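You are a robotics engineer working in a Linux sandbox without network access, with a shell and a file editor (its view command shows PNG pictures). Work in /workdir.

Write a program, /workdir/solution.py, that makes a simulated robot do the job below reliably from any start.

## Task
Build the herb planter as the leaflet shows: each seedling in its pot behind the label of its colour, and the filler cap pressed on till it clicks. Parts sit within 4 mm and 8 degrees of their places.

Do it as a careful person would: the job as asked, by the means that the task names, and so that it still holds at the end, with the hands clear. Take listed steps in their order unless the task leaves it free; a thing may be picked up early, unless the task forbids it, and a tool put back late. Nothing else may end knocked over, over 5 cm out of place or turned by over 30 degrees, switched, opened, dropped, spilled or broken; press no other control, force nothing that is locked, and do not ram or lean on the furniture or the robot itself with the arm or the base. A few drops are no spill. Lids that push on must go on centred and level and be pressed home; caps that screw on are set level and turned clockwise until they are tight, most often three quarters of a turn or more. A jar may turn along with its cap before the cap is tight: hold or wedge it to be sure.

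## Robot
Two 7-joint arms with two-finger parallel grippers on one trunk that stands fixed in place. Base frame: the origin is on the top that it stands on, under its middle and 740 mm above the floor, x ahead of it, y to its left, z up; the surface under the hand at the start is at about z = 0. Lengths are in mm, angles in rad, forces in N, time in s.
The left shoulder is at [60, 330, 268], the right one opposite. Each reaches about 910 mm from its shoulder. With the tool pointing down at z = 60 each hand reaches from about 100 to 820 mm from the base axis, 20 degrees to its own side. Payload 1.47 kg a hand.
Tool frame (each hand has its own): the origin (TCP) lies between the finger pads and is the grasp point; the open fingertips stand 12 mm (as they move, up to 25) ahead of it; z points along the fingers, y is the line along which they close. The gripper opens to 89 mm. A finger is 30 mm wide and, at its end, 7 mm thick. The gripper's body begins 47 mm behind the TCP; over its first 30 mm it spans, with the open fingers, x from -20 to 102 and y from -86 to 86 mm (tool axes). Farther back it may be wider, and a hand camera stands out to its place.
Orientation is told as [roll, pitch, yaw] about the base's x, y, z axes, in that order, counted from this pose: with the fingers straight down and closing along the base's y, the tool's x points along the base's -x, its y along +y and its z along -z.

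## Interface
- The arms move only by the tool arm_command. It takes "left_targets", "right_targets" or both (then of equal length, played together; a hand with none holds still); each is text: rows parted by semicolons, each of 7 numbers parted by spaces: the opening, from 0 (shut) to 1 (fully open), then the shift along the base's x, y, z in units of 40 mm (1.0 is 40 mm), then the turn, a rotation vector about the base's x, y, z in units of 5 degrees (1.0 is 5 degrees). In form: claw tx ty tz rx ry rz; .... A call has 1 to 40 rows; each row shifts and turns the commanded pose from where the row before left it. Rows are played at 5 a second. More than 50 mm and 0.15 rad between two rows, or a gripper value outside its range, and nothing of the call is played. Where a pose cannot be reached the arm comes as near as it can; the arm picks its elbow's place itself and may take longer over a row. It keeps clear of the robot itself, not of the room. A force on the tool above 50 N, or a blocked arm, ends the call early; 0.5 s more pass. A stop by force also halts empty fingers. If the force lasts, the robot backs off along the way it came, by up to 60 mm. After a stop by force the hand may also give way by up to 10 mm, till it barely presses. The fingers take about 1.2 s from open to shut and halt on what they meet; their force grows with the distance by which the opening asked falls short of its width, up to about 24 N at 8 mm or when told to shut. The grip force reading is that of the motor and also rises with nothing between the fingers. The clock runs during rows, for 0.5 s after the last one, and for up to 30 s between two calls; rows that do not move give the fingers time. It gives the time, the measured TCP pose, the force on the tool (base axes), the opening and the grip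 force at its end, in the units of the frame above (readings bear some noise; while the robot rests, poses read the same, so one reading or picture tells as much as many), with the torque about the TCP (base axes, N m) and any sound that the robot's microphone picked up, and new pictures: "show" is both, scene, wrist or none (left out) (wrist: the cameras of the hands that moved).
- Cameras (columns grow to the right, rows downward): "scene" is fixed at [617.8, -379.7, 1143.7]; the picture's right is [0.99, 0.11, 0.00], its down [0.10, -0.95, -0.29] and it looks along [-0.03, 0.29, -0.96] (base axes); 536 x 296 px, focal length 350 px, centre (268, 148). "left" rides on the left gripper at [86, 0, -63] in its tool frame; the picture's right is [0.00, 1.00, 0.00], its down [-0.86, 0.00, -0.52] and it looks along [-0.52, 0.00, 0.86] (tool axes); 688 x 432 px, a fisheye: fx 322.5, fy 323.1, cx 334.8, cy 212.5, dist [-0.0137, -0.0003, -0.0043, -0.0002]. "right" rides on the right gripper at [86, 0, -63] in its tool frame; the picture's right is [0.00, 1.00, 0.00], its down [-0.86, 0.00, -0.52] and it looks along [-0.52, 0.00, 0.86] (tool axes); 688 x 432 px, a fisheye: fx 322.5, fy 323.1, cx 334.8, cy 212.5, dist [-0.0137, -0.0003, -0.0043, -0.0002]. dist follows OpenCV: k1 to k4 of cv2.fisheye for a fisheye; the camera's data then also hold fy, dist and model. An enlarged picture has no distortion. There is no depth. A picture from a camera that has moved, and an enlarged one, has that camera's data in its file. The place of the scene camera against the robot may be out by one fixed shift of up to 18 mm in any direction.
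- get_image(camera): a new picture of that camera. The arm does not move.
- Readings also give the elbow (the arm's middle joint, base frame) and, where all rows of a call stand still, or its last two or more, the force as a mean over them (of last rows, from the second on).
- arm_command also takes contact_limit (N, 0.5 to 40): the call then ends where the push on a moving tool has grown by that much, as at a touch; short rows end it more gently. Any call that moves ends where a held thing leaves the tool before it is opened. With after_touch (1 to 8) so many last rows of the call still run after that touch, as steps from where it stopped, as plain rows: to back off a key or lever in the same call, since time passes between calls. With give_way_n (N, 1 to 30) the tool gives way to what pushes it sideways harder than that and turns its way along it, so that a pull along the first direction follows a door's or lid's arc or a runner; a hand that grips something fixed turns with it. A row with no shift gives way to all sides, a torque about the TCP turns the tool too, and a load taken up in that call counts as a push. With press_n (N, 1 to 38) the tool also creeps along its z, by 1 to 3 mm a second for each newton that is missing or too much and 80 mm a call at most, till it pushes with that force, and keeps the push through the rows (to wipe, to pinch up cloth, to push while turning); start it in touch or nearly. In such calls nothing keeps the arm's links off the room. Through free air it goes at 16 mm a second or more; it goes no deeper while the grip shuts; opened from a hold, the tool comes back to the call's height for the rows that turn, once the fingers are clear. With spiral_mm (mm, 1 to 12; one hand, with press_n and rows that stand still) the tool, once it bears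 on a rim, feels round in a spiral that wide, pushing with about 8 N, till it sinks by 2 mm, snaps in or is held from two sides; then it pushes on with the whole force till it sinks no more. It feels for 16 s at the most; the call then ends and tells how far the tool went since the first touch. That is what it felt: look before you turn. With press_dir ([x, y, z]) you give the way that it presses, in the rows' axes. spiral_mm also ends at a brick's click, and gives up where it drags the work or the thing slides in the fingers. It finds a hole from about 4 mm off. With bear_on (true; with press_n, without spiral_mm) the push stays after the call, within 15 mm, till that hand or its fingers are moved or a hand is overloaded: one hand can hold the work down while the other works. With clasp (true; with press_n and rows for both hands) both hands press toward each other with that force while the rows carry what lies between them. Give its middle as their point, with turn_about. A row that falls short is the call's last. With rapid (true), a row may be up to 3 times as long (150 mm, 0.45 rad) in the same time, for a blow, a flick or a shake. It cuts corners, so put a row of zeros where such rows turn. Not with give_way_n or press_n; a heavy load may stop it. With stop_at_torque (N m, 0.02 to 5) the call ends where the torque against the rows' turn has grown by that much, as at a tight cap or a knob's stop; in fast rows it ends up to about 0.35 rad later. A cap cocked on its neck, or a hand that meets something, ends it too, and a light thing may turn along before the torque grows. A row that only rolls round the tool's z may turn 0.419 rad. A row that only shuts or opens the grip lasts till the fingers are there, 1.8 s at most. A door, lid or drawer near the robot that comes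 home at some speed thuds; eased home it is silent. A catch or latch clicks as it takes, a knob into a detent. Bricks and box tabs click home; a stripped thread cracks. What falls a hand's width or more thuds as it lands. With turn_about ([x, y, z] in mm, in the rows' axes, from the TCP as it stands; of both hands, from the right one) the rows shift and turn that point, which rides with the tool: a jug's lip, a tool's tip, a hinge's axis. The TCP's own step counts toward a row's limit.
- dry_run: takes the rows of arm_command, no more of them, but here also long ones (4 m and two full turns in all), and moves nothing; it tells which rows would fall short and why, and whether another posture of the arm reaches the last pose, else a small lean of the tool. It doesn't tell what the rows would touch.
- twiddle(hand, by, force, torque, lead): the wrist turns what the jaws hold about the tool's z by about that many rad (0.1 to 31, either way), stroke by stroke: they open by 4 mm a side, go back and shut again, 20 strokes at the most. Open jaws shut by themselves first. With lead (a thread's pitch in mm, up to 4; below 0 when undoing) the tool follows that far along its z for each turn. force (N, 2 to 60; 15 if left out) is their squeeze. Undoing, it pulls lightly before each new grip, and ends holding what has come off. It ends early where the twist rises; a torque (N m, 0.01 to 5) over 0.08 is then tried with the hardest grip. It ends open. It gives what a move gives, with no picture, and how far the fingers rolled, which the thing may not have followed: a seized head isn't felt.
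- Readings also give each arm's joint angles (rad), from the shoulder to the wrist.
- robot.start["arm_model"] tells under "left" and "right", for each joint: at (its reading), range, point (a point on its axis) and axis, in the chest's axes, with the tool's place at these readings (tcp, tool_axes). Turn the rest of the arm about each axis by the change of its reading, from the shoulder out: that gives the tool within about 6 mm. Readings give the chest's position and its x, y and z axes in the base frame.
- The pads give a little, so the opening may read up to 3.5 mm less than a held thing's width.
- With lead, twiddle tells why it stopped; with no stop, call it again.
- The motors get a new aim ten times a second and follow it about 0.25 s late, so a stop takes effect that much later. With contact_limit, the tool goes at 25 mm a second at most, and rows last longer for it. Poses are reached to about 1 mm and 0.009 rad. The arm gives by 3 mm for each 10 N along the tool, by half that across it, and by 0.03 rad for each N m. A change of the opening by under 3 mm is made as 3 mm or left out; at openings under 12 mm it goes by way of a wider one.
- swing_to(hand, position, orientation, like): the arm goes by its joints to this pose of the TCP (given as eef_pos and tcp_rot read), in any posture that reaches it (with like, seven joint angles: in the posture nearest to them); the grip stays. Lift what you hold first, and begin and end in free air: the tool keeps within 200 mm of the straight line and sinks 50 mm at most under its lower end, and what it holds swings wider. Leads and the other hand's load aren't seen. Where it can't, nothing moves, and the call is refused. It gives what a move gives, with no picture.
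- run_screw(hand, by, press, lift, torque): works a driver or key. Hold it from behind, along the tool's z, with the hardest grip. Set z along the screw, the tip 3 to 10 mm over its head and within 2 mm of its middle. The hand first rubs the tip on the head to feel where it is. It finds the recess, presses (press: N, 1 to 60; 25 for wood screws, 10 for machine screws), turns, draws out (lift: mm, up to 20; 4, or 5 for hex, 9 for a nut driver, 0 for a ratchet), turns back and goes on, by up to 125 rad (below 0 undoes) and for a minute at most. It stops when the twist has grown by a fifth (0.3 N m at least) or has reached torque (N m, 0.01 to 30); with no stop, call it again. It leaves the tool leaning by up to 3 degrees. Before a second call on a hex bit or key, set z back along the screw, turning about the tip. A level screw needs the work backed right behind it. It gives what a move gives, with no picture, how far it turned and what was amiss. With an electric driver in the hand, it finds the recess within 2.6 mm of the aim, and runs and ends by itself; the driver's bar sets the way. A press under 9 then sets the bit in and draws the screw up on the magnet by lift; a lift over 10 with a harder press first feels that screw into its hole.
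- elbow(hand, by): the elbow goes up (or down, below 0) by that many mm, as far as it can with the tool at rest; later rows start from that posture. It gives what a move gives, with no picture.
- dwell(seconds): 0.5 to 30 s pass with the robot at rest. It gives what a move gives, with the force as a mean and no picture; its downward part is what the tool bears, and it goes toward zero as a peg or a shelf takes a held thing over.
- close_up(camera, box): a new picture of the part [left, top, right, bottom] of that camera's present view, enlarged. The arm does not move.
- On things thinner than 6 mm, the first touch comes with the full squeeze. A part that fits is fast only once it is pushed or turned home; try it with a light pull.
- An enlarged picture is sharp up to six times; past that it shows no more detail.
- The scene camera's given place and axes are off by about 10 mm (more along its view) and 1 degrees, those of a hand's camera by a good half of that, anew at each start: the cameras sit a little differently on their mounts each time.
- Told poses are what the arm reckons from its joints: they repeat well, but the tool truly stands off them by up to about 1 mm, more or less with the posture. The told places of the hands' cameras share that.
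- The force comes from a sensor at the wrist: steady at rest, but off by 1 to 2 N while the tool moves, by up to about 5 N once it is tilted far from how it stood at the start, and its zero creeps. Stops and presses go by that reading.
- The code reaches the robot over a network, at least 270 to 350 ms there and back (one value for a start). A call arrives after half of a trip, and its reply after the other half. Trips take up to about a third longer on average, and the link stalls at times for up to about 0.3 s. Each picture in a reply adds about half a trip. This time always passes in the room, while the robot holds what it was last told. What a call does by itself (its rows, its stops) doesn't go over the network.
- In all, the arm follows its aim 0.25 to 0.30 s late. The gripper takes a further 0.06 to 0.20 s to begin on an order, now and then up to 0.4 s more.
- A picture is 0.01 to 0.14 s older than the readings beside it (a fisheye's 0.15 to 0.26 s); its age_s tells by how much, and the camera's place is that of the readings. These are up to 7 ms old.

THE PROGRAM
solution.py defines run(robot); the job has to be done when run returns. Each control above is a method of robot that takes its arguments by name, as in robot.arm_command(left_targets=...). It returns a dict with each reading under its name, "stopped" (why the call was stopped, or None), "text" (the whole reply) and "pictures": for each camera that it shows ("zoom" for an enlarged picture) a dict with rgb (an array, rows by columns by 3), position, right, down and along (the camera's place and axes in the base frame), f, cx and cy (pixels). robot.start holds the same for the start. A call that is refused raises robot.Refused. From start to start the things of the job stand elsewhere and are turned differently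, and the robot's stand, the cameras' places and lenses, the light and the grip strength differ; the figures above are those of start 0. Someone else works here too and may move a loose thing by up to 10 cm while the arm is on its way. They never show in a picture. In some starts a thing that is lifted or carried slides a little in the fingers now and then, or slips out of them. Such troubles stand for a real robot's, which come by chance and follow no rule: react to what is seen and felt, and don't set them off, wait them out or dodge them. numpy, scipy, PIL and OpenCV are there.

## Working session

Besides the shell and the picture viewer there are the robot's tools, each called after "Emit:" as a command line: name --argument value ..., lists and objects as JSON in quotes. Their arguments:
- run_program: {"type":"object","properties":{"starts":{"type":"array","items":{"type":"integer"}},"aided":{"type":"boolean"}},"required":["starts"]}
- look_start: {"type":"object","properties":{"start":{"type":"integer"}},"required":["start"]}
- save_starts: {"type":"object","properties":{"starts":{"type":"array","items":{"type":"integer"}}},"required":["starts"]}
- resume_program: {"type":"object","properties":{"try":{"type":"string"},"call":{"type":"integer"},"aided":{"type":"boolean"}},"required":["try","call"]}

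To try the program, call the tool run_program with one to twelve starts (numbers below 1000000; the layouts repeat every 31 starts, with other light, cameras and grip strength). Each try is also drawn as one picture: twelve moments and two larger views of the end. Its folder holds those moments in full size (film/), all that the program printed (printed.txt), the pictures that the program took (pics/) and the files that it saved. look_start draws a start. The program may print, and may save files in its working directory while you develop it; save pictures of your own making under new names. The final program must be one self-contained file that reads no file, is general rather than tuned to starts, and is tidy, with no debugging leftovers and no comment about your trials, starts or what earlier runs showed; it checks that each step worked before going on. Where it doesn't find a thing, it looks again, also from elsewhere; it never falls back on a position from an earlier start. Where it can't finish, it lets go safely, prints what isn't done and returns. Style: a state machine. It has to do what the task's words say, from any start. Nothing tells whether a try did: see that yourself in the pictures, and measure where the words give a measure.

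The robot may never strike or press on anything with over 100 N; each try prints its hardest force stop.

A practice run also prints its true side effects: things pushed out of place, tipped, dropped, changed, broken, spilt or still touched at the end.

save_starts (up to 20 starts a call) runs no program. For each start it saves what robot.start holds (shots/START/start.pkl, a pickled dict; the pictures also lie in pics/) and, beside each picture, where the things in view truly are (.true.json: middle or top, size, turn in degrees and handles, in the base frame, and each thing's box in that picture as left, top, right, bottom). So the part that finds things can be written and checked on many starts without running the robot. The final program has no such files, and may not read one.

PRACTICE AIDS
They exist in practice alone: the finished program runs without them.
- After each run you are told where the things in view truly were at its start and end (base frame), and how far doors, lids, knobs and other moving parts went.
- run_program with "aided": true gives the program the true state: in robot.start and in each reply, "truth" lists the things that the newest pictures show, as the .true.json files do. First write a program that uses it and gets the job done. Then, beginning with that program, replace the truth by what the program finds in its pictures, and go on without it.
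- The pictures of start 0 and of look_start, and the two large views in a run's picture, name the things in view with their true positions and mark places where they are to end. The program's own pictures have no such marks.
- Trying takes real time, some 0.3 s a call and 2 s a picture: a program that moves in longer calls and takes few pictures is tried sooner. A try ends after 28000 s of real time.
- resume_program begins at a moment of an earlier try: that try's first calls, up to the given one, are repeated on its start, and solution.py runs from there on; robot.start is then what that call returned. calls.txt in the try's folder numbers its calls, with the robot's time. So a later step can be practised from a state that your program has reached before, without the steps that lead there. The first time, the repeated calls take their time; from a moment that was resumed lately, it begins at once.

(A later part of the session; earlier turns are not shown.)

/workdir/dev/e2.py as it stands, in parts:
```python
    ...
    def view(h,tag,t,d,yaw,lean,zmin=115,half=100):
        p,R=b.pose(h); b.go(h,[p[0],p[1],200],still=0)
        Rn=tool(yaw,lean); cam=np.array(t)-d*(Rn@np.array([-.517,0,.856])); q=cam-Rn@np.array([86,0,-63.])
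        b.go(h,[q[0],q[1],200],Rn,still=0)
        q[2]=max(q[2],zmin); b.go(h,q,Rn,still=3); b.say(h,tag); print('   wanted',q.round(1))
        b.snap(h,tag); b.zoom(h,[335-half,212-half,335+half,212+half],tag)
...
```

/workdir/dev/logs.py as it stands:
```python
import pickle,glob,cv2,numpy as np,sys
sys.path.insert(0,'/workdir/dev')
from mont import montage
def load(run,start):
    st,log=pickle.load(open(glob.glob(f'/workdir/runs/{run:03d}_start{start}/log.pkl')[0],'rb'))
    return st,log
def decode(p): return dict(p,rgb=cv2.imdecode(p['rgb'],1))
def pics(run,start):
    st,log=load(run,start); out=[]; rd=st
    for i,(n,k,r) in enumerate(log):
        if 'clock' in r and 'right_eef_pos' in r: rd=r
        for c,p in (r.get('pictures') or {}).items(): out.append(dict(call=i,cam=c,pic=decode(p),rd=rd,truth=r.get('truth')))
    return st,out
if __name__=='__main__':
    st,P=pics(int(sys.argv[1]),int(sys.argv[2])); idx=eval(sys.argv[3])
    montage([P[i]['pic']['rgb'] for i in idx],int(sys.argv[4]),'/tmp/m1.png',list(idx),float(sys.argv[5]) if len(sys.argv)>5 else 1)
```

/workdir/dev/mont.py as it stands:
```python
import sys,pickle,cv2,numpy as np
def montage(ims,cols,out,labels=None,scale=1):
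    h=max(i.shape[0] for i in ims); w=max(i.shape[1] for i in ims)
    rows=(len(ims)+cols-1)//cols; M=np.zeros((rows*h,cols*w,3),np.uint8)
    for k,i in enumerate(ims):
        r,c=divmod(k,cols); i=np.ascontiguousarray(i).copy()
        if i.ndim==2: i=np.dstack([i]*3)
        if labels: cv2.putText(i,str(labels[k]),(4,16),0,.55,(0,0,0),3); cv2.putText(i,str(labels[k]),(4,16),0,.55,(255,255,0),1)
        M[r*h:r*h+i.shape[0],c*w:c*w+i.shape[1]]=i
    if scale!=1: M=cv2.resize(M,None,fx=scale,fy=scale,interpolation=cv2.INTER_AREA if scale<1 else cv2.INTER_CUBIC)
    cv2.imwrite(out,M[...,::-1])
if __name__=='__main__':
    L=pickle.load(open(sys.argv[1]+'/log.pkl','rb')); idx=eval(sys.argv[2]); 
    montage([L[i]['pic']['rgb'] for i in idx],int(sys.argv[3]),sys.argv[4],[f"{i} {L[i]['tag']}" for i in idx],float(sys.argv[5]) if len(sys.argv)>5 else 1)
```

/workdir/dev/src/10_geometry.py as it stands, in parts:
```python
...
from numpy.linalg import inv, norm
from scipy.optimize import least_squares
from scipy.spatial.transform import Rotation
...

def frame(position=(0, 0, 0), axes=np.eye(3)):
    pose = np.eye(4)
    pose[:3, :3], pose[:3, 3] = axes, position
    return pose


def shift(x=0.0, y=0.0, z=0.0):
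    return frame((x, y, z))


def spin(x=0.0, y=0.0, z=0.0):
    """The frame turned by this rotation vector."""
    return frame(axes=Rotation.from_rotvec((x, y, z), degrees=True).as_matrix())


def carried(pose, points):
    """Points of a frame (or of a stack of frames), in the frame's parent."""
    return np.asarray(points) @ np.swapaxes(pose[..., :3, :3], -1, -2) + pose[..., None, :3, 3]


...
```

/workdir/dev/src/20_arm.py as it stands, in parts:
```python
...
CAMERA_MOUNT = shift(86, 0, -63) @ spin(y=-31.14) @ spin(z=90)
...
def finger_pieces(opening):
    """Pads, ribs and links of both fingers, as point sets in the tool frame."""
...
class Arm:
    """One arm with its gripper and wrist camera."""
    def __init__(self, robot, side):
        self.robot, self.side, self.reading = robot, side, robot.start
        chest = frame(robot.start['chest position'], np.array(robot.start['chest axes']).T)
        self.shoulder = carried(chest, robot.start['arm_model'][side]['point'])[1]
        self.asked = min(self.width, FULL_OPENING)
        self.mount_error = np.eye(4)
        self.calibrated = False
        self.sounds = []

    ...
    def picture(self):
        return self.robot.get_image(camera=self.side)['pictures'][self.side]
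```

View /tmp/m1.png

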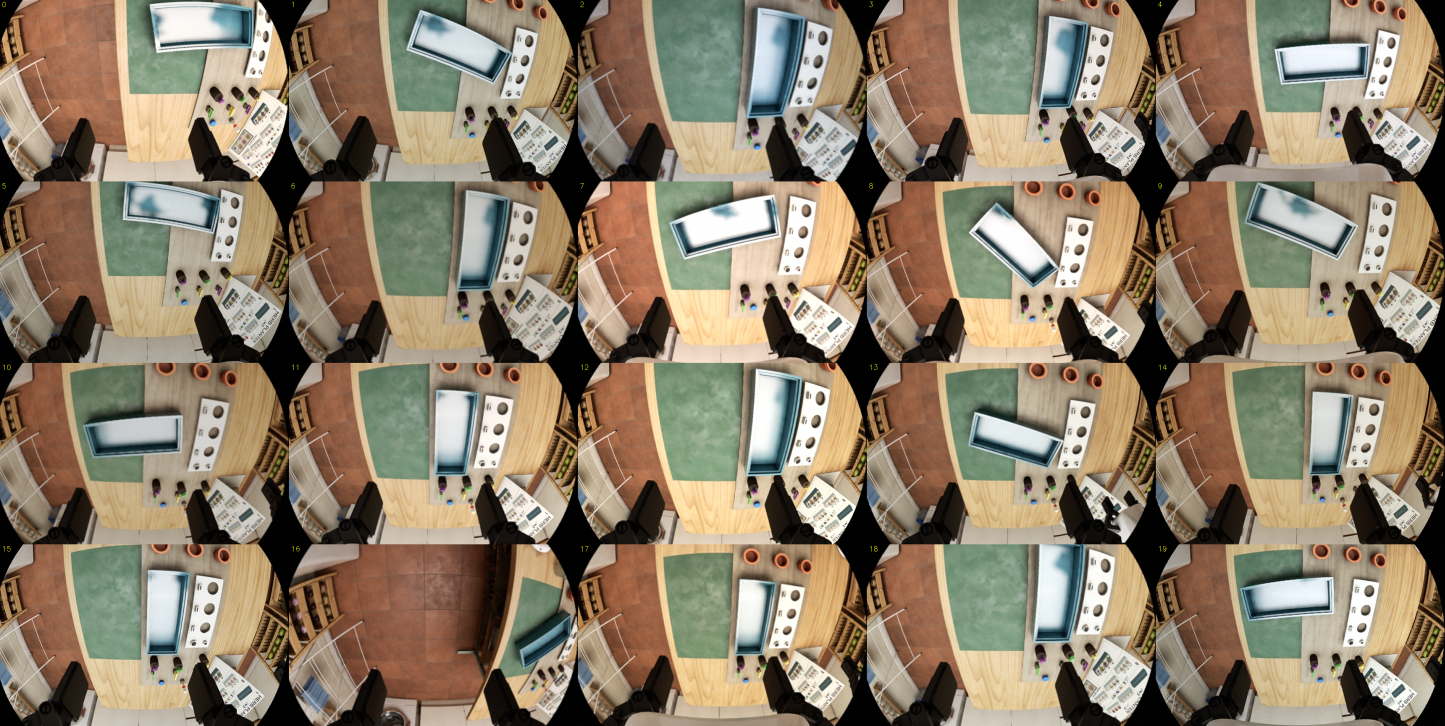

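Emit:
run_program --starts '[2,5,7,8,10,16]' --aided true

```text
start 2: the program ran to its end; ended at 54 s after 34 calls; force stops 0; side effects: none; picture: runs/008_start2/film.png
truly, at the start (base frame, mm): glazed trough middle [430.0, -96.0, 35.0], turned 0.0 degrees; planter deck middle [430.0, 41.0, 32.0], turned 0.0 degrees; clay herb pot middle [225.0, 71.0, 30.0], turned 0.0 degrees; sweet basil seedling middle [620.0, -24.0, 44.0], turned 0.0 degrees; sweet basil label middle [692.0, -119.0, 31.0], turned 0.0 degrees; herb cloche middle [114.0, 116.0, 50.0], turned -66.0 degrees; clay herb pot middle [225.0, -24.0, 30.0], turned 0.0 degrees; red perilla seedling middle [620.0, -119.0, 44.0], turned 0.0 degrees; red perilla label middle [692.0, 71.0, 31.0], turned 0.0 degrees; herb cloche middle [115.0, -24.0, 50.0], turned 0.0 degrees; clay herb pot middle [225.0, -119.0, 30.0], turned 0.0 degrees; golden marjoram seedling middle [620.0, 71.0, 44.0], turned 0.0 degrees; golden marjoram label middle [692.0, -24.0, 31.0], turned 0.0 degrees; herb cloche middle [58.0, -200.0, 40.0], turned -10.0 degrees; water gauge middle [765.0, 26.0, 48.0], turned 0.0 degrees; filler cap middle [765.0, -74.0, 20.0], turned 0.0 degrees
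truly, at the end (base frame, mm): glazed trough middle [430.0, -96.0, 35.0], turned 0.0 degrees; planter deck middle [430.0, 41.0, 32.0], turned 0.0 degrees; clay herb pot middle [225.0, 71.0, 30.0], turned 0.0 degrees; sweet basil seedling middle [620.0, -24.0, 44.0], turned 0.0 degrees; sweet basil label middle [692.0, -119.0, 31.0], turned 0.0 degrees; herb cloche middle [114.0, 116.0, 50.0], turned -66.0 degrees; clay herb pot middle [225.0, -24.0, 30.0], turned 0.0 degrees; red perilla seedling middle [620.0, -119.0, 44.0], turned 0.0 degrees; red perilla label middle [692.0, 71.0, 31.0], turned 0.0 degrees; herb cloche middle [115.0, -24.0, 50.0], turned 0.0 degrees; clay herb pot middle [225.0, -119.0, 30.0], turned 0.0 degrees; golden marjoram seedling middle [620.0, 71.0, 44.0], turned 0.0 degrees; golden marjoram label middle [692.0, -24.0, 31.0], turned 0.0 degrees; herb cloche middle [58.0, -200.0, 40.0], turned -10.0 degrees; water gauge middle [765.0, 26.0, 48.0], turned 0.0 degrees; filler cap middle [765.0, -74.0, 20.0], turned 0.0 degrees
cannot ((670, -20, 0), 320, 130, 0) right hand would fall short: row 18 (row 18: the arm is stretched; short by 11.0 mm and 0.017 rad; no clear posture reaches the last pose from here; it does with the tool turned by [0.175, -0.209, 0.0] rad about the base axes)
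calls 34 clock 53.7 cpu 0

start 5: the program ran to its end; ended at 53 s after 34 calls; force stops 0; side effects: none; picture: runs/008_start5/film.png
truly, at the start (base frame, mm): glazed trough middle [378.0, -171.0, 34.0], turned 84.0 degrees; planter deck middle [430.0, 41.0, 32.0], turned 0.0 degrees; clay herb pot middle [225.0, 71.0, 30.0], turned 0.0 degrees; sweet basil seedling middle [620.0, -24.0, 44.0], turned 0.0 degrees; sweet basil label middle [692.0, -119.0, 31.0], turned 0.0 degrees; herb cloche middle [59.0, 154.0, 44.0], turned 46.0 degrees; clay herb pot middle [225.0, -24.0, 30.0], turned 0.0 degrees; red perilla seedling middle [620.0, -119.0, 44.0], turned 0.0 degrees; red perilla label middle [692.0, 71.0, 31.0], turned 0.0 degrees; herb cloche middle [115.0, -24.0, 50.0], turned 0.0 degrees; clay herb pot middle [225.0, -119.0, 30.0], turned 0.0 degrees; golden marjoram seedling middle [607.0, 75.0, 44.0], turned -156.0 degrees; golden marjoram label middle [692.0, -24.0, 31.0], turned 0.0 degrees; herb cloche middle [171.0, -216.0, 40.0], turned 0.0 degrees; water gauge middle [765.0, 26.0, 48.0], turned 0.0 degrees; filler cap middle [765.0, -74.0, 20.0], turned 0.0 degrees
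truly, at the end (base frame, mm): glazed trough middle [378.0, -171.0, 34.0], turned 84.0 degrees; planter deck middle [430.0, 41.0, 32.0], turned 0.0 degrees; clay herb pot middle [225.0, 71.0, 30.0], turned 0.0 degrees; sweet basil seedling middle [620.0, -24.0, 44.0], turned 0.0 degrees; sweet basil label middle [692.0, -119.0, 31.0], turned 0.0 degrees; herb cloche middle [59.0, 154.0, 44.0], turned 46.0 degrees; clay herb pot middle [225.0, -24.0, 30.0], turned 0.0 degrees; red perilla seedling middle [620.0, -119.0, 44.0], turned 0.0 degrees; red perilla label middle [692.0, 71.0, 31.0], turned 0.0 degrees; herb cloche middle [115.0, -24.0, 50.0], turned 0.0 degrees; clay herb pot middle [225.0, -119.0, 30.0], turned 0.0 degrees; golden marjoram seedling middle [607.0, 75.0, 44.0], turned -156.0 degrees; golden marjoram label middle [692.0, -24.0, 31.0], turned 0.0 degrees; herb cloche middle [171.0, -216.0, 40.0], turned 0.0 degrees; water gauge middle [765.0, 26.0, 48.0], turned 0.0 degrees; filler cap middle [765.0, -74.0, 20.0], turned 0.0 degrees
cannot ((670, -20, 0), 320, 130, 0) right hand would fall short: row 18 (row 18: the arm is stretched; short by 10.0 mm and 0.017 rad; no clear posture reaches the last pose from here; it does with the tool turned by [0.175, -0.192, 0.0] rad about the base axes)
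calls 34 clock 52.3 cpu 0

start 7: the program ran to its end; ended at 54 s after 34 calls; force stops 0; side effects: none; picture: runs/008_start7/film.png
truly, at the start (base frame, mm): glazed trough middle [398.0, -188.0, 33.0], turned -74.0 degrees; planter deck middle [430.0, 41.0, 32.0], turned 0.0 degrees; clay herb pot middle [225.0, 71.0, 30.0], turned 0.0 degrees; sweet basil seedling middle [620.0, -24.0, 44.0], turned 0.0 degrees; sweet basil label middle [692.0, -119.0, 31.0], turned 0.0 degrees; herb cloche middle [95.0, 155.0, 44.0], turned -78.0 degrees; clay herb pot middle [225.0, -24.0, 30.0], turned 0.0 degrees; red perilla seedling middle [620.0, -119.0, 44.0], turned 0.0 degrees; red perilla label middle [692.0, 71.0, 31.0], turned 0.0 degrees; herb cloche middle [115.0, -24.0, 50.0], turned 0.0 degrees; clay herb pot middle [225.0, -119.0, 30.0], turned 0.0 degrees; golden marjoram seedling middle [620.0, 71.0, 44.0], turned 0.0 degrees; golden marjoram label middle [692.0, -24.0, 31.0], turned 0.0 degrees; herb cloche middle [115.0, -119.0, 50.0], turned 0.0 degrees; water gauge middle [765.0, 26.0, 48.0], turned 0.0 degrees; filler cap middle [717.0, -71.0, 20.0], turned 7.0 degrees
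truly, at the end (base frame, mm): glazed trough middle [398.0, -188.0, 33.0], turned -74.0 degrees; planter deck middle [430.0, 41.0, 32.0], turned 0.0 degrees; clay herb pot middle [225.0, 71.0, 30.0], turned 0.0 degrees; sweet basil seedling middle [620.0, -24.0, 44.0], turned 0.0 degrees; sweet basil label middle [692.0, -119.0, 31.0], turned 0.0 degrees; herb cloche middle [95.0, 155.0, 44.0], turned -78.0 degrees; clay herb pot middle [225.0, -24.0, 30.0], turned 0.0 degrees; red perilla seedling middle [620.0, -119.0, 44.0], turned 0.0 degrees; red perilla label middle [692.0, 71.0, 31.0], turned 0.0 degrees; herb cloche middle [115.0, -24.0, 50.0], turned 0.0 degrees; clay herb pot middle [225.0, -119.0, 30.0], turned 0.0 degrees; golden marjoram seedling middle [620.0, 71.0, 44.0], turned 0.0 degrees; golden marjoram label middle [692.0, -24.0, 31.0], turned 0.0 degrees; herb cloche middle [115.0, -119.0, 50.0], turned 0.0 degrees; water gauge middle [765.0, 26.0, 48.0], turned 0.0 degrees; filler cap middle [717.0, -71.0, 20.0], turned 7.0 degrees
cannot ((670, -20, 0), 320, 130, 0) right hand would fall short: row 18 (row 18: the arm is stretched; short by 10.0 mm and 0.017 rad; no clear posture reaches the last pose from here; it does with the tool turned by [0.175, -0.192, 0.0] rad about the base axes)
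calls 34 clock 53.5 cpu 0

start 8: the program ran to its end; ended at 52 s after 34 calls; force stops 0; side effects: none; picture: runs/008_start8/film.png
truly, at the start (base frame, mm): glazed trough middle [405.0, -156.0, 35.0], turned 45.0 degrees; planter deck middle [430.0, 41.0, 32.0], turned 0.0 degrees; clay herb pot middle [225.0, 71.0, 30.0], turned 0.0 degrees; sweet basil seedling middle [620.0, -24.0, 44.0], turned 0.0 degrees; sweet basil label middle [692.0, -119.0, 31.0], turned 0.0 degrees; herb cloche middle [103.0, 151.0, 40.0], turned -75.0 degrees; clay herb pot middle [225.0, -24.0, 30.0], turned 0.0 degrees; red perilla seedling middle [620.0, -119.0, 44.0], turned 0.0 degrees; red perilla label middle [692.0, 71.0, 31.0], turned 0.0 degrees; herb cloche middle [130.0, 49.0, 50.0], turned -100.0 degrees; clay herb pot middle [225.0, -119.0, 30.0], turned 0.0 degrees; golden marjoram seedling middle [638.0, 74.0, 44.0], turned 170.0 degrees; golden marjoram label middle [692.0, -24.0, 31.0], turned 0.0 degrees; herb cloche middle [122.0, -202.0, 40.0], turned 122.0 degrees; water gauge middle [765.0, 26.0, 48.0], turned 0.0 degrees; filler cap middle [745.0, -70.0, 20.0], turned -105.0 degrees
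truly, at the end (base frame, mm): glazed trough middle [405.0, -156.0, 35.0], turned 45.0 degrees; planter deck middle [430.0, 41.0, 32.0], turned 0.0 degrees; clay herb pot middle [225.0, 71.0, 30.0], turned 0.0 degrees; sweet basil seedling middle [620.0, -24.0, 44.0], turned 0.0 degrees; sweet basil label middle [692.0, -119.0, 31.0], turned 0.0 degrees; herb cloche middle [103.0, 151.0, 40.0], turned -75.0 degrees; clay herb pot middle [225.0, -24.0, 30.0], turned 0.0 degrees; red perilla seedling middle [620.0, -119.0, 44.0], turned 0.0 degrees; red perilla label middle [692.0, 71.0, 31.0], turned 0.0 degrees; herb cloche middle [130.0, 49.0, 50.0], turned -100.0 degrees; clay herb pot middle [225.0, -119.0, 30.0], turned 0.0 degrees; golden marjoram seedling middle [638.0, 74.0, 44.0], turned 170.0 degrees; golden marjoram label middle [692.0, -24.0, 31.0], turned 0.0 degrees; herb cloche middle [122.0, -202.0, 40.0], turned 122.0 degrees; water gauge middle [765.0, 26.0, 48.0], turned 0.0 degrees; filler cap middle [745.0, -70.0, 20.0], turned -105.0 degrees
cannot ((670, -20, 0), 320, 130, 0) right hand would fall short: row 18 (row 18: the arm is stretched; short by 11.0 mm and 0.017 rad; no clear posture reaches the last pose from here; it does with the tool turned by [0.175, -0.192, 0.0] rad about the base axes)
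calls 34 clock 51.8 cpu 0

start 10: the program ran to its end; ended at 56 s after 34 calls; force stops 0; side effects: none; picture: runs/008_start10/film.png
truly, at the start (base frame, mm): glazed trough middle [417.0, -199.0, 33.0], turned 97.0 degrees; planter deck middle [430.0, 41.0, 32.0], turned 0.0 degrees; clay herb pot middle [225.0, 71.0, 30.0], turned 0.0 degrees; sweet basil seedling middle [638.0, -18.0, 44.0], turned 0.0 degrees; sweet basil label middle [692.0, -119.0, 31.0], turned 0.0 degrees; herb cloche middle [133.0, 116.0, 50.0], turned -94.0 degrees; clay herb pot middle [225.0, -24.0, 30.0], turned 0.0 degrees; red perilla seedling middle [620.0, -119.0, 44.0], turned 0.0 degrees; red perilla label middle [692.0, 71.0, 31.0], turned 0.0 degrees; herb cloche middle [115.0, -24.0, 50.0], turned 0.0 degrees; clay herb pot middle [225.0, -119.0, 30.0], turned 0.0 degrees; golden marjoram seedling middle [638.0, 89.0, 44.0], turned 106.0 degrees; golden marjoram label middle [692.0, -24.0, 31.0], turned 0.0 degrees; herb cloche middle [115.0, -119.0, 50.0], turned 0.0 degrees; water gauge middle [765.0, 26.0, 48.0], turned 0.0 degrees; filler cap middle [765.0, -74.0, 20.0], turned 0.0 degrees
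truly, at the end (base frame, mm): glazed trough middle [417.0, -199.0, 33.0], turned 97.0 degrees; planter deck middle [430.0, 41.0, 32.0], turned 0.0 degrees; clay herb pot middle [225.0, 71.0, 30.0], turned 0.0 degrees; sweet basil seedling middle [638.0, -18.0, 44.0], turned 0.0 degrees; sweet basil label middle [692.0, -119.0, 31.0], turned 0.0 degrees; herb cloche middle [133.0, 116.0, 50.0], turned -94.0 degrees; clay herb pot middle [225.0, -24.0, 30.0], turned 0.0 degrees; red perilla seedling middle [620.0, -119.0, 44.0], turned 0.0 degrees; red perilla label middle [692.0, 71.0, 31.0], turned 0.0 degrees; herb cloche middle [115.0, -24.0, 50.0], turned 0.0 degrees; clay herb pot middle [225.0, -119.0, 30.0], turned 0.0 degrees; golden marjoram seedling middle [638.0, 89.0, 44.0], turned 106.0 degrees; golden marjoram label middle [692.0, -24.0, 31.0], turned 0.0 degrees; herb cloche middle [115.0, -119.0, 50.0], turned 0.0 degrees; water gauge middle [765.0, 26.0, 48.0], turned 0.0 degrees; filler cap middle [765.0, -74.0, 20.0], turned 0.0 degrees
cannot ((670, -20, 0), 320, 130, 0) right hand would fall short: row 18 (row 18: the arm is stretched; short by 11.0 mm and 0.017 rad; no clear posture reaches the last pose from here; it does with the tool turned by [0.175, -0.192, 0.0] rad about the base axes)
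calls 34 clock 54.7 cpu 0

start 16: the program ran to its end; ended at 54 s after 34 calls; force stops 0; side effects: none; picture: runs/008_start16/film.png
truly, at the start (base frame, mm): glazed trough middle [417.0, -218.0, 32.0], turned 124.0 degrees; planter deck middle [430.0, 41.0, 32.0], turned 0.0 degrees; clay herb pot middle [225.0, 71.0, 30.0], turned 0.0 degrees; sweet basil seedling middle [620.0, -24.0, 44.0], turned 0.0 degrees; sweet basil label middle [692.0, -119.0, 31.0], turned 0.0 degrees; herb cloche middle [74.0, 142.0, 45.0], turned 94.0 degrees; clay herb pot middle [225.0, -24.0, 30.0], turned 0.0 degrees; red perilla seedling middle [620.0, -119.0, 44.0], turned 0.0 degrees; red perilla label middle [692.0, 71.0, 31.0], turned 0.0 degrees; herb cloche middle [115.0, -24.0, 50.0], turned 0.0 degrees; clay herb pot middle [225.0, -119.0, 30.0], turned 0.0 degrees; golden marjoram seedling middle [618.0, 79.0, 44.0], turned 29.0 degrees; golden marjoram label middle [692.0, -24.0, 31.0], turned 0.0 degrees; herb cloche middle [153.0, -217.0, 40.0], turned -70.0 degrees; water gauge middle [765.0, 26.0, 48.0], turned 0.0 degrees; filler cap middle [765.0, -74.0, 20.0], turned 0.0 degrees
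truly, at the end (base frame, mm): glazed trough middle [417.0, -218.0, 32.0], turned 124.0 degrees; planter deck middle [430.0, 41.0, 32.0], turned 0.0 degrees; clay herb pot middle [225.0, 71.0, 30.0], turned 0.0 degrees; sweet basil seedling middle [620.0, -24.0, 44.0], turned 0.0 degrees; sweet basil label middle [692.0, -119.0, 31.0], turned 0.0 degrees; herb cloche middle [74.0, 142.0, 45.0], turned 94.0 degrees; clay herb pot middle [225.0, -24.0, 30.0], turned 0.0 degrees; red perilla seedling middle [620.0, -119.0, 44.0], turned 0.0 degrees; red perilla label middle [692.0, 71.0, 31.0], turned 0.0 degrees; herb cloche middle [115.0, -24.0, 50.0], turned 0.0 degrees; clay herb pot middle [225.0, -119.0, 30.0], turned 0.0 degrees; golden marjoram seedling middle [618.0, 79.0, 44.0], turned 29.0 degrees; golden marjoram label middle [692.0, -24.0, 31.0], turned 0.0 degrees; herb cloche middle [153.0, -217.0, 40.0], turned -70.0 degrees; water gauge middle [765.0, 26.0, 48.0], turned 0.0 degrees; filler cap middle [765.0, -74.0, 20.0], turned 0.0 degrees
cannot ((670, -20, 0), 320, 130, 0) right hand would fall short: row 18 (row 18: the arm is stretched; short by 10.0 mm and 0.017 rad; no clear posture reaches the last pose from here; it does with the tool turned by [0.175, -0.192, 0.0] rad about the base axes)
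calls 34 clock 53.1 cpu 0
```

```bash
cd /workdir; stat -c '%y %n' runs/008_start*/log.pkl; grep -h cannot runs/008*/trace.txt
```

```text
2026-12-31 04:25:39.107414630 +0000 runs/008_start10/log.pkl
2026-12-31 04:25:37.030783203 +0000 runs/008_start16/log.pkl
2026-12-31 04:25:38.880421068 +0000 runs/008_start2/log.pkl
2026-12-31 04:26:00.404423253 +0000 runs/008_start5/log.pkl
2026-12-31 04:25:37.226783211 +0000 runs/008_start7/log.pkl
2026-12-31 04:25:58.923112464 +0000 runs/008_start8/log.pkl
[ 19   30s p5] cannot ((670, -20, 0), 320, 130, 0) right hand would fall short: row 18 (row 18: the arm is stretched; short by 11.0 mm and 0.017 rad; no clear posture reaches the last pose from here; it does with the tool turned by [0.175, -0.192, 0.0] rad about the base axes)
[ 19   29s p5] cannot ((670, -20, 0), 320, 130, 0) right hand would fall short: row 18 (row 18: the arm is stretched; short by 10.0 mm and 0.017 rad; no clear posture reaches the last pose from here; it does with the tool turned by [0.175, -0.192, 0.0] rad about the base axes)
[ 19   30s p5] cannot ((670, -20, 0), 320, 130, 0) right hand would fall short: row 18 (row 18: the arm is stretched; short by 11.0 mm and 0.017 rad; no clear posture reaches the last pose from here; it does with the tool turned by [0.175, -0.209, 0.0] rad about the base axes)
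[ 19   29s p5] cannot ((670, -20, 0), 320, 130, 0) right hand would fall short: row 18 (row 18: the arm is stretched; short by 10.0 mm and 0.017 rad; no clear posture reaches the last pose from here; it does with the tool turned by [0.175, -0.192, 0.0] rad about the base axes)
[ 19   30s p5] cannot ((670, -20, 0), 320, 130, 0) right hand would fall short: row 18 (row 18: the arm is stretched; short by 10.0 mm and 0.017 rad; no clear posture reaches the last pose from here; it does with the tool turned by [0.175, -0.192, 0.0] rad about the base axes)
[ 19   29s p5] cannot ((670, -20, 0), 320, 130, 0) right hand would fall short: row 18 (row 18: the arm is stretched; short by 11.0 mm and 0.017 rad; no clear posture reaches the last pose from here; it does with the tool turned by [0.175, -0.192, 0.0] rad about the base axes)
```

```bash
cd /workdir/dev; cat > src/30_shapes.py <<'E'

# ---------------------------------------------------------------------------------------------------- shapes

COLOURS = {  # ranges of hue (degrees), saturation and brightness (0 to 1)
    'clay': ((2, 24), (0.47, 1), (0.18, 1)),
    'red': ((-16, 12), (0.45, 1), (0.18, 1)),
    'yellow': ((44, 68), (0.32, 1), (0.25, 1)),
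    'green': ((80, 135), (0.36, 1), (0.12, 1)),
    'teal': ((178, 208), (0.24, 1), (0.08, 1)),
    'blue': ((207, 240), (0.36, 1), (0.12, 1)),
    'purple': ((270, 335), (0.28, 1), (0.10, 1)),
    'soil': ((-180, 180), (0, 1), (0, 0.36)),
    'white': ((-180, 180), (0, 0.17), (0.5, 1)),
    'mat': ((85, 175), (0.12, 0.55), (0.15, 0.9)),
}
MATERIALS = ['air', 'glass', 'plain', *COLOURS]
OPAQUE = MATERIALS.index('plain')


class Shape:
    """A part's solid as a grid of coloured cells, and the edges that it shows. Its origin is the middle of its foot."""

    def __init__(self, length, width, height):
        self.size = np.array([length, width, height], float)
        self.cell, self.edge_step = (1.0, 3.0) if length > 100 else (0.5, 1.5)
        self.corner = self.size * (-0.5, -0.5, 0) - 2 * self.cell
        self.cells = np.zeros(np.ceil(self.size / self.cell).astype(int) + 4, np.uint8)
        index = np.indices(self.cells.shape, sparse=True)
        self.x, self.y, self.z = (start + (i + 0.5) * self.cell for start, i in zip(self.corner, index))
        self.creases, self.flanks = [], []

    def line(self, start, end):
        """Points of a straight edge, each followed by the edge's direction."""
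        way = np.subtract(end, start)
        count = int(norm(way) / self.edge_step) + 1
        return np.c_[start + (np.arange(count)[:, None] + 0.5) / count * way, np.tile(way / norm(way), (count, 1))]

    def ring(self, radius, z, x=0, y=0):
        angle = np.linspace(0, 2 * np.pi, int(max(20, 2 * np.pi * radius / self.edge_step)), endpoint=False)
        cos, sin = np.cos(angle), np.sin(angle)
        self.creases.append(np.c_[x + radius * cos, y + radius * sin, 0 * cos + z, -sin, cos, 0 * cos])
        return self

    def turned(self, material, profile, x=0, y=0, rounded=(), edged=True):
        """Adds a round piece from (radius, z) pairs; those listed in rounded show no crease. Air cuts away."""
        radii, heights = np.array(profile, float).T
        inside = np.hypot(self.x - x, self.y - y) < np.interp(self.z, heights, radii, left=0, right=0)
        self.cells[inside] = MATERIALS.index(material)
        for i, (radius, z) in enumerate(profile if edged else ()):
            if i not in rounded:
                self.ring(radius, z, x, y)
            if i and material != 'air' and z - heights[i - 1] > 3:
                self.flanks.append((x, y, radii[i - 1], heights[i - 1], radius, z))
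        return self

    def block(self, material, length, width, bottom, top, x=0, y=0, edges=('bottom', 'upright', 'top')):
        inside = (abs(self.x - x) < length / 2) & (abs(self.y - y) < width / 2) & (self.z > bottom) & (self.z < top)
        self.cells[inside] = MATERIALS.index(material)
        corners = [(x + i * length / 2, y + j * width / 2) for i, j in ((1, 1), (-1, 1), (-1, -1), (1, -1))]
        for a, b in zip(corners, corners[1:] + corners[:1]):
            ends = {'bottom': ((*a, bottom), (*b, bottom)), 'upright': ((*a, bottom), (*a, top)),
                    'top': ((*a, top), (*b, top))}
            self.creases += [self.line(*ends[name]) for name in edges]
        return self

    def edges(self, eye):
        """Points and directions of all creases, and of the round pieces' outlines as seen from the eye."""
        edges = list(self.creases)
        for x, y, r0, z0, r1, z1 in self.flanks:
            bearing = np.arctan2(eye[1] - y, eye[0] - x)
            cosine = (r0 + (r1 - r0) * (eye[2] - z0) / (z1 - z0)) / max(np.hypot(eye[0] - x, eye[1] - y), 1e-6)
            for angle in bearing + np.arccos(cosine) * np.array([-1, 1]) if abs(cosine) < 1 else ():
                cos, sin = np.cos(angle), np.sin(angle)
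                edges.append(self.line((x + r0 * cos, y + r0 * sin, z0), (x + r1 * cos, y + r1 * sin, z1)))
        return np.vstack(edges)

    @cached_property
    def core(self):
        return binary_erosion(self.cells >= OPAQUE)

    def hides(self, points, eye):
        """Which of these points lie behind the shape itself."""
        rays = (eye - points) / norm(eye - points, axis=1, keepdims=True)
        steps = self.cell * np.r_[1.2:12:1.5, 13:90:3]
        index = ((points[:, None] + rays[:, None] * steps[:, None] - self.corner) / self.cell).astype(int)
        index = np.clip(index, 0, np.array(self.cells.shape) - 1)
        return self.core[index[..., 0], index[..., 1], index[..., 2]].any(axis=1)

    @cached_property
    def surface(self):
        """Points all over the shape in random order, each followed by its material's number."""
        solid = self.cells > 0
        index = np.random.default_rng(0).permutation(np.argwhere(solid & ~binary_erosion(solid)))
        return np.c_[self.corner + (index + 0.5) * self.cell, self.cells[tuple(index.T)]]

    @cached_property
    def skin(self):
        """A few points of the surface for each of its colours."""
        found = {name: self.surface[self.surface[:, 3] == MATERIALS.index(name), :3][:300] for name in COLOURS}
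        return {name: points for name, points in found.items() if len(points)}

    def bulk(self, count):
        return self.surface[:count, :3]

E
cat > src/35_parts.py <<'E'

# ---------------------------------------------------------------------------------------------------- the parts

HERBS = {'green': -95, 'purple': -25, 'yellow': 45}  # the leaflet's order, with each herb's place along the deck
POT_ROW, LABEL_ROW = 14, -37
FILLER, GAUGE_HOLE = (104, -22), (104, 26)
LEDGE, DECK_TOP = 42.0, 6.0


def trough_shape():
    shape = Shape(272, 112, 48.6).block('teal', 272, 112, 0, 48.6)
    shape.block('air', 260, 100, LEDGE, 48.6, edges=('bottom', 'top'))
    shape.block('air', 250, 90, 4, LEDGE, edges=('top',))
    return shape.block('plain', 250, 90, 0, 4, edges=())


def deck_shape():
    shape = Shape(258, 98, 20).block('white', 258, 98, 0, DECK_TOP)
    for x in HERBS.values():
        shape.turned('air', [(21, 0), (21, DECK_TOP)], x, POT_ROW)
        shape.block('plain', 19, 10, DECK_TOP, 20, x, LABEL_ROW, edges=('top',))
        shape.block('air', 13, 4, 0, 20, x, LABEL_ROW, edges=('top',))
    for place, outer, inner in ((FILLER, 11.7, 8.8), (GAUGE_HOLE, 8.6, 5.5)):
        shape.turned('plain', [(outer, DECK_TOP), (outer, 18.4)], *place)
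        shape.turned('air', [(inner, 0), (inner, 17.4), (inner + 1, 18.4)], *place, rounded=(0, 2))
    return shape


def pot_shape():
    shape = Shape(49, 49, 40).turned('clay', [(18, 0), (20, 2), (20, 26), (24.5, 26), (24.5, 40)], rounded=(0, 2))
    return shape.turned('air', [(17, 4), (17, 38), (19, 40)], rounded=(0, 1))


def seedling_shape(colour):
    shape = Shape(32, 32, 68).turned('soil', [(13.5, 0), (16, 12), (16, 44.5), (14.5, 46)], rounded=(1, 3))
    return shape.turned(colour, [(3, 50), (10, 55), (11, 61), (7, 67)], edged=False)


def cloche_shape():
    shape = Shape(56, 56, 80).turned('glass', [(28, 0), (28, 54), (22, 61), (7, 66)], rounded=(2, 3))
    return shape.turned('teal', [(7, 66), (7, 78), (5, 80)], rounded=(2,))


def label_shape(colour):
    return Shape(38, 6, 42).block(colour, 12, 3, 0, 24, edges=('bottom', 'upright')).block(colour, 38, 6, 24, 42)


def gauge_shape():
    shape = Shape(15, 15, 76).turned('plain', [(5, 0.5), (5, 40)], rounded=(1,))
    shape.turned('white', [(7.5, 40), (7.5, 75)])
    return shape.turned('red', [(7.5, 42), (7.5, 54)])


def cap_shape():
    shape = Shape(26, 26, 19).turned('blue', [(6.8, 0), (8.3, 1.5), (8.3, 8)], rounded=(1, 2))
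    return shape.turned('blue', [(13, 8), (13, 16.5), (10.5, 19)], rounded=(2,))

E
cat > src/40_view.py <<'E'

# ---------------------------------------------------------------------------------------------------- pictures

EDGE_BLURS = (1.0, 2.5, 6.0)


class View:
    """One picture of a wrist camera."""

    def __init__(self, arm, picture, load=None):
        self.arm, self.rgb, self.opening, self.load = arm, picture['rgb'], arm.width, load
        self.focal, self.centre = np.array([picture['f'], picture['fy']]), np.array([picture['cx'], picture['cy']])
        self.lens = np.r_[picture['dist'][::-1], 1]
        axes = Rotation.from_matrix(np.array([picture['right'], picture['down'], picture['along']]).T).as_matrix()
        self.told = frame(picture['position'], axes)
        self.tool = self.told @ inv(CAMERA_MOUNT)

    @property
    def camera(self):
        return self.told @ self.arm.mount_error

    @property
    def eye(self):
        return self.camera[:3, 3]

    def project(self, points):
        camera = self.camera
        local = (points - camera[:3, 3]) @ camera[:3, :3]
        radius = np.hypot(local[..., 0], local[..., 1]) + 1e-9
        angle = np.minimum(np.arctan2(radius, local[..., 2]), 1.5)
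        return local[..., :2] * (angle * np.polyval(self.lens, angle ** 2) / radius)[..., None] * self.focal + self.centre

    def point_at(self, pixel, height):
        """Where the ray through a pixel comes down to this height."""
        offset = (pixel - self.centre) / self.focal
        radius = angle = norm(offset) + 1e-9
        for _ in range(5):
            angle = radius / np.polyval(self.lens, angle ** 2)
        ray = self.camera[:3, :3] @ np.r_[np.sin(angle) * offset / radius, np.cos(angle)]
        return self.eye + ray * (height - self.eye[2]) / min(ray[2], -0.05)

    def scale_at(self, point):
        """Pixels for each millimetre."""
        return self.focal[0] / norm(point - self.eye)

    def read(self, image, pixels):
        index = np.clip(pixels + 0.5, 0, np.array(image.shape[1::-1]) - 1).astype(int)
        return image[index[..., 1], index[..., 0]]

    @cached_property
    def clear(self):
        """The pixels that show the room, not the lens's rim or the fingers."""
        mask = np.zeros(self.rgb.shape[:2], np.uint8)
        cv2.circle(mask, tuple(self.centre.astype(int).tolist()), int(self.focal[0] * 1.02), 1, -1)
        for piece in finger_pieces(self.opening):
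            cv2.fillConvexPoly(mask, self.hull(carried(self.tool, piece)), 0)
        return cv2.erode(mask, np.ones((7, 7), np.uint8), borderValue=0)

    @cached_property
    def beyond_load(self):
        """The clear pixels that the held part doesn't cover."""
        mask = self.clear.copy()
        if self.load is not None:
            cv2.fillConvexPoly(mask, self.hull(carried(self.tool, self.load)), 0)
        return cv2.erode(mask, np.ones((3, 3), np.uint8))

    def hull(self, points):
        return cv2.convexHull(self.project(points).round().astype(np.int32))

    @cached_property
    def colours(self):
        """For each colour, how well each pixel agrees with it (0 to 1)."""
        balanced = np.clip(cv2.GaussianBlur(self.rgb, (0, 0), 0.7) * self.arm.white_balance / 255, 0, 1)
        hue, saturation, value = cv2.split(cv2.cvtColor(balanced.astype(np.float32), cv2.COLOR_RGB2HSV))

        def within(values, low, high, softness):
            return np.clip(0.5 + np.minimum(values - low, high - values) / softness, 0, 1)

        maps = {}
        for name, (hues, saturations, values) in COLOURS.items():
            middle, half = np.mean(hues), np.ptp(hues) / 2
            agrees = within(abs((hue - middle + 180) % 360 - 180), -9, half + 9 * (half >= 180), 6)
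            for channel, (low, high) in ((saturation, saturations), (value, values)):
                agrees = agrees * within(channel, low - (low == 0), high + (high == 1), 0.08)
            maps[name] = (agrees * self.clear).astype(np.float32)
        return maps

    @cached_property
    def edge_maps(self):
        """Thin edges as vectors of twice their normal's angle, blurred by each of EDGE_BLURS."""
        image = cv2.GaussianBlur(self.rgb.astype(np.float32), (0, 0), 0.8)
        dx, dy = cv2.Sobel(image, -1, 1, 0), cv2.Sobel(image, -1, 0, 1)
        thin = cv2.Canny((4 * dx).astype(np.int16), (4 * dy).astype(np.int16), 40, 70, L2gradient=True) > 0
        xx, yy, xy = (dx * dx).sum(2), (dy * dy).sum(2), (dx * dy).sum(2)
        vectors = np.dstack([xx - yy, 2 * xy]) * (thin * self.clear / (xx + yy + 1500))[..., None]
        maps = [cv2.GaussianBlur(vectors.astype(np.float32), (0, 0), blur) * blur * 2.5 for blur in EDGE_BLURS]
        return [m / np.maximum(1, norm(m, axis=2, keepdims=True)) for m in maps]

    def blobs(self, colour):
        """Middle and area (of the convex hull, in pixels) of each patch of that colour."""
        mask = ((self.colours[colour] > 0.5) & (self.beyond_load > 0)).astype(np.uint8)
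        mask = cv2.morphologyEx(mask, cv2.MORPH_CLOSE, np.ones((3, 3), np.uint8))
        for contour in cv2.findContours(mask, cv2.RETR_EXTERNAL, cv2.CHAIN_APPROX_SIMPLE)[0]:
            moments = cv2.moments(cv2.convexHull(contour))
            if moments['m00'] > 12:
                yield np.array([moments['m10'], moments['m01']]) / moments['m00'], moments['m00']


class Outline:
    """The edges and colours that a view should show of a shape that is near this pose."""

    def __init__(self, view, shape, pose, visible):
        self.view = view
        self.scale = view.scale_at(carried(pose, [shape.size * (0, 0, 0.5)])[0])
        eye = carried(inv(pose), [view.eye])[0]
        edges = shape.edges(eye)
        edges = edges[~shape.hides(edges[:, :3], eye)]
        seen = visible(view, carried(pose, edges[:, :3]))
        self.share = seen.mean() if len(seen) else 0.0
        self.points = edges[seen, :3]
        along = (view.project(carried(pose, self.points + 0.1 * edges[seen, 3:]))
                 - view.project(carried(pose, self.points))) * 10
        self.lengths = np.minimum(norm(along, axis=1) * shape.edge_step, 4) + 1e-9
        angle = np.arctan2(along[:, 0], -along[:, 1])
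        self.normals, self.doubled = np.c_[np.cos(angle), np.sin(angle)], np.c_[np.cos(2 * angle), np.sin(2 * angle)]
        self.weight = self.lengths.sum()
        self.skin = {}
        for colour, points in shape.skin.items():
            points = points[~shape.hides(points, eye)]
            points = points[visible(view, carried(pose, points))]
            if len(points) > 8:
                self.skin[colour] = points
        self.targets = self.trust = None

    def edge_score(self, poses, level=0):
        vectors = self.view.read(self.view.edge_maps[level], self.view.project(carried(poses, self.points)))
        return (vectors * self.doubled).sum(-1) @ self.lengths / self.weight

    def colour_score(self, poses):
        scores = [self.view.read(self.view.colours[colour], self.view.project(carried(poses, points))).mean(-1)
                  for colour, points in self.skin.items()]
        return np.prod(scores, axis=0) ** (1 / len(scores)) if scores else 0.0

    def snap(self, pose, gate):
        """Finds for each edge point the picture's edge that lies across from it, within about gate pixels."""
        offsets = np.arange(-int(5 * gate + 4), int(5 * gate + 5)) / 2
        pixels = self.view.project(carried(pose, self.points))
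        across = pixels[:, None] + self.normals[:, None] * offsets[:, None]
        image, sideways = self.view.rgb.astype(np.float32), self.normals[:, None, ::-1] * (-1, 1)
        profile = sum(cv2.remap(image, (across + k * sideways).astype(np.float32), None, cv2.INTER_CUBIC)
                      for k in (-1, 0, 1)) / 3
        strength = 2 * norm(gaussian_filter1d(profile, 1.6, axis=1, order=1, mode='nearest'), axis=2)
        before, here, after = strength[:, :-2], strength[:, 1:-1], strength[:, 2:]
        peaks = (here > before) & (here >= after) & (here > 2)
        merit = peaks * np.sqrt(here) * np.exp(-0.5 * (offsets[1:-1] / gate) ** 2)
        best = np.arange(len(merit)), merit.argmax(axis=1)
        fine = (before - after)[best] / np.minimum((before + after - 2 * here)[best], -1e-9) / 4
        self.targets = pixels + self.normals * (offsets[1:-1][best[1]] + np.clip(fine, -0.5, 0.5))[:, None]
        self.trust = peaks[best] * np.minimum(here[best] / 15, 1) * self.lengths / 25

    def misses(self, pose, gate):
        """How far the edge points lie from the edges found for them, with far ones counting little."""
        noise = max(0.4, 0.15 * self.scale)
        miss = ((self.view.project(carried(pose, self.points)) - self.targets) * self.normals).sum(1)
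        return np.sign(miss) * np.sqrt(self.trust * np.log1p((miss / gate) ** 2)) * gate / noise


@dataclass
class Match:
    """A pose of a part, and how well edges and colours agree with it (0 to 1)."""
    pose: np.ndarray
    edges: float = 0.0
    colours: float = 0.0
    doubt: float = 0.0

    @property
    def score(self):
        return 0.7 * self.edges + 0.3 * self.colours - self.doubt

    @property
    def good(self):
        return self.edges > 0.3 and self.colours > 0.35


def outlines_of(shape, pose, views, visible):
    outlines = [Outline(view, shape, pose, visible) for view in views]
    return [outline for outline in outlines if outline.share > 0.2 and len(outline.points) > 15]


def agreement(outlines, poses, level=0):
    """Edge and colour scores over all outlines; little to be seen gives a low score."""
    total = sum(outline.weight for outline in outlines) + 10
    return (sum(outline.weight * outline.edge_score(poses, level) for outline in outlines) / total,
            sum(outline.weight * outline.colour_score(poses) for outline in outlines) / total)


def fit(shape, guess, spread, views, visible, axes=np.eye(3)):
    """The pose near the guess that agrees best with the views.

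    spread tells how far the guess may be off: shifts along the axes and turns about them.
    """
    middle = carried(guess, [shape.size * (0, 0, 0.5)])[0]
    spread, chance = np.array(spread, float), np.random.default_rng(0)

    def poses_at(x):
        poses = np.tile(guess, (len(x), 1, 1))
        turns = Rotation.from_rotvec(x[:, 3:] * spread[3:] @ axes.T, degrees=True).as_matrix()
        poses[:, :3, :3] = turns @ guess[:3, :3]
        poses[:, :3, 3] = turns @ (guess[:3, 3] - middle) + middle + x[:, :3] * spread[:3] @ axes.T
        return poses

    x, scatter = np.zeros(6), np.eye(6)
    lever = spread * np.r_[1, 1, 1, [np.radians(norm(shape.size) / 4)] * 3]
    for attempt in range(9):
        if attempt % 3 == 0:
            outlines = outlines_of(shape, poses_at(x[None])[0], views, visible)
            if not outlines:
                return Match(guess)
        pixels = np.sqrt(np.diag(scatter) @ lever ** 2 / 3) * max(outline.scale for outline in outlines)
        if pixels < 0.8:
            break
        trials = np.vstack([x, chance.multivariate_normal(x, scatter, 150)])
        edges, colours = agreement(outlines, poses_at(trials), np.searchsorted((2.5, 7), pixels))
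        best = trials[np.argsort(0.004 * (trials ** 2).sum(1) - edges - 0.6 * colours)[:12]]
        x, scatter = best.mean(0), 0.8 * np.cov(best.T) + 0.2 * scatter

    for gate in (2.5, 1.5, 1.0, 0.8):
        pose = poses_at(x[None])[0]
        outlines = outlines_of(shape, pose, views, visible)
        if not outlines:
            return Match(guess)
        for outline in outlines:
            outline.snap(pose, gate)

        def residuals(trial):
            moved = poses_at(trial[None])[0]
            return np.concatenate([trial] + [outline.misses(moved, gate) for outline in outlines])

        x = least_squares(lambda step: residuals(x + step - 1), np.ones(6), diff_step=1e-4, max_nfev=4).x + x - 1
    pose = poses_at(x[None])[0]
    return Match(pose, *agreement(outlines, pose))

E
sed -i 's/^from scipy.optimize import least_squares/from scipy.ndimage import binary_erosion, gaussian_filter1d\nfrom scipy.optimize import least_squares/' src/10_geometry.py
sed -i 's/^        self.mount_error = np.eye(4)/        self.mount_error, self.white_balance = np.eye(4), np.ones(3)/' src/20_arm.py
cat > mk.sh <<'E'
#!/bin/bash
cd /workdir/dev; cat src/*.py > sol.py
if [ "$1" = dev ]; then cat sol.py $2 harness.py > ../solution.py; fi
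if [ "$1" = final ]; then cp sol.py ../solution.py; fi
E
chmod +x mk.sh; ./mk.sh
cat > off.py <<'E'
from logs import *
import sol; from sol import *
import time
np.set_printoptions(suppress=True,precision=2,linewidth=170)
class FakeRobot:
    def __init__(s,st): s.start=st
def views_of(run,start):
    st,P=pics(run,start); arms={h:Arm(FakeRobot(st),h) for h in('left','right')}; V=[]
    for p in P:
        a=arms[p['cam']]; a.reading=p['rd']; v=View(a,p['pic']); v.truth=p['truth']; V.append(v)
    return arms,V
def draw(view,items,visible=None):
    im=view.rgb.copy(); visible=visible or (lambda v,P:v.read(v.clear,v.project(P))>0)
    im=cv2.resize(im,None,fx=2,fy=2,interpolation=cv2.INTER_CUBIC)
    for shape,pose in items:
        o=Outline(view,shape,pose,visible)
        for u in view.project(carried(pose,o.points)): cv2.circle(im,(int(round(u[0]*2+.5)),int(round(u[1]*2+.5))),0,(255,0,255),-1)
    return im
def pr(T):
    return '(%.1f %.1f %.1f) r(%.1f %.1f %.1f)'%(*T[:3,3],*Rotation.from_matrix(T[:3,:3]).as_euler('xyz',degrees=True))
E
cat > t1.py <<'E'
from off import *
arms,V=views_of(8,2)
vis=lambda v,P:v.read(v.clear,v.project(P))>0
D=deck_shape()
for v in V:
    t=time.time(); m=fit(D,shift(440,30,25)@spin(z=5),(15,15,8,2,2,6),[v],vis); print(pr(m.pose),round(m.edges,2),round(m.colours,2),round(time.time()-t,2))
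v=V[7]; m=fit(D,shift(440,30,25)@spin(z=5),(15,15,8,2,2,6),[v],vis)
im=draw(v,[(D,m.pose)]); c=cv2.resize(v.clear,None,fx=2,fy=2); im[c==0]=im[c==0]//2+np.uint8([60,0,0])
cv2.imwrite('/tmp/m1.png',im[...,::-1])
E
python3 t1.py
```

```text
(427.9 42.4 29.4) r(0.5 -0.1 -0.2) 0.67 0.9 0.25
(426.2 42.2 30.6) r(0.2 1.4 0.1) 0.59 0.94 0.18
(427.0 35.6 28.3) r(0.2 0.3 0.2) 0.71 0.99 0.24
(428.9 42.3 28.7) r(-0.8 0.0 0.1) 0.7 0.97 0.22
(430.0 42.6 29.3) r(-0.1 0.5 0.0) 0.64 0.93 0.19
(434.2 38.4 28.4) r(0.1 -0.2 0.1) 0.62 0.93 0.26
(431.4 43.9 28.6) r(-0.5 0.2 0.0) 0.72 0.99 0.27
(431.8 43.0 28.4) r(-0.1 0.2 -0.0) 0.69 0.99 0.25
(425.9 39.8 27.9) r(-0.2 0.2 0.1) 0.68 0.98 0.27
(427.1 39.6 28.6) r(-0.7 0.0 0.0) 0.62 0.99 0.24
```

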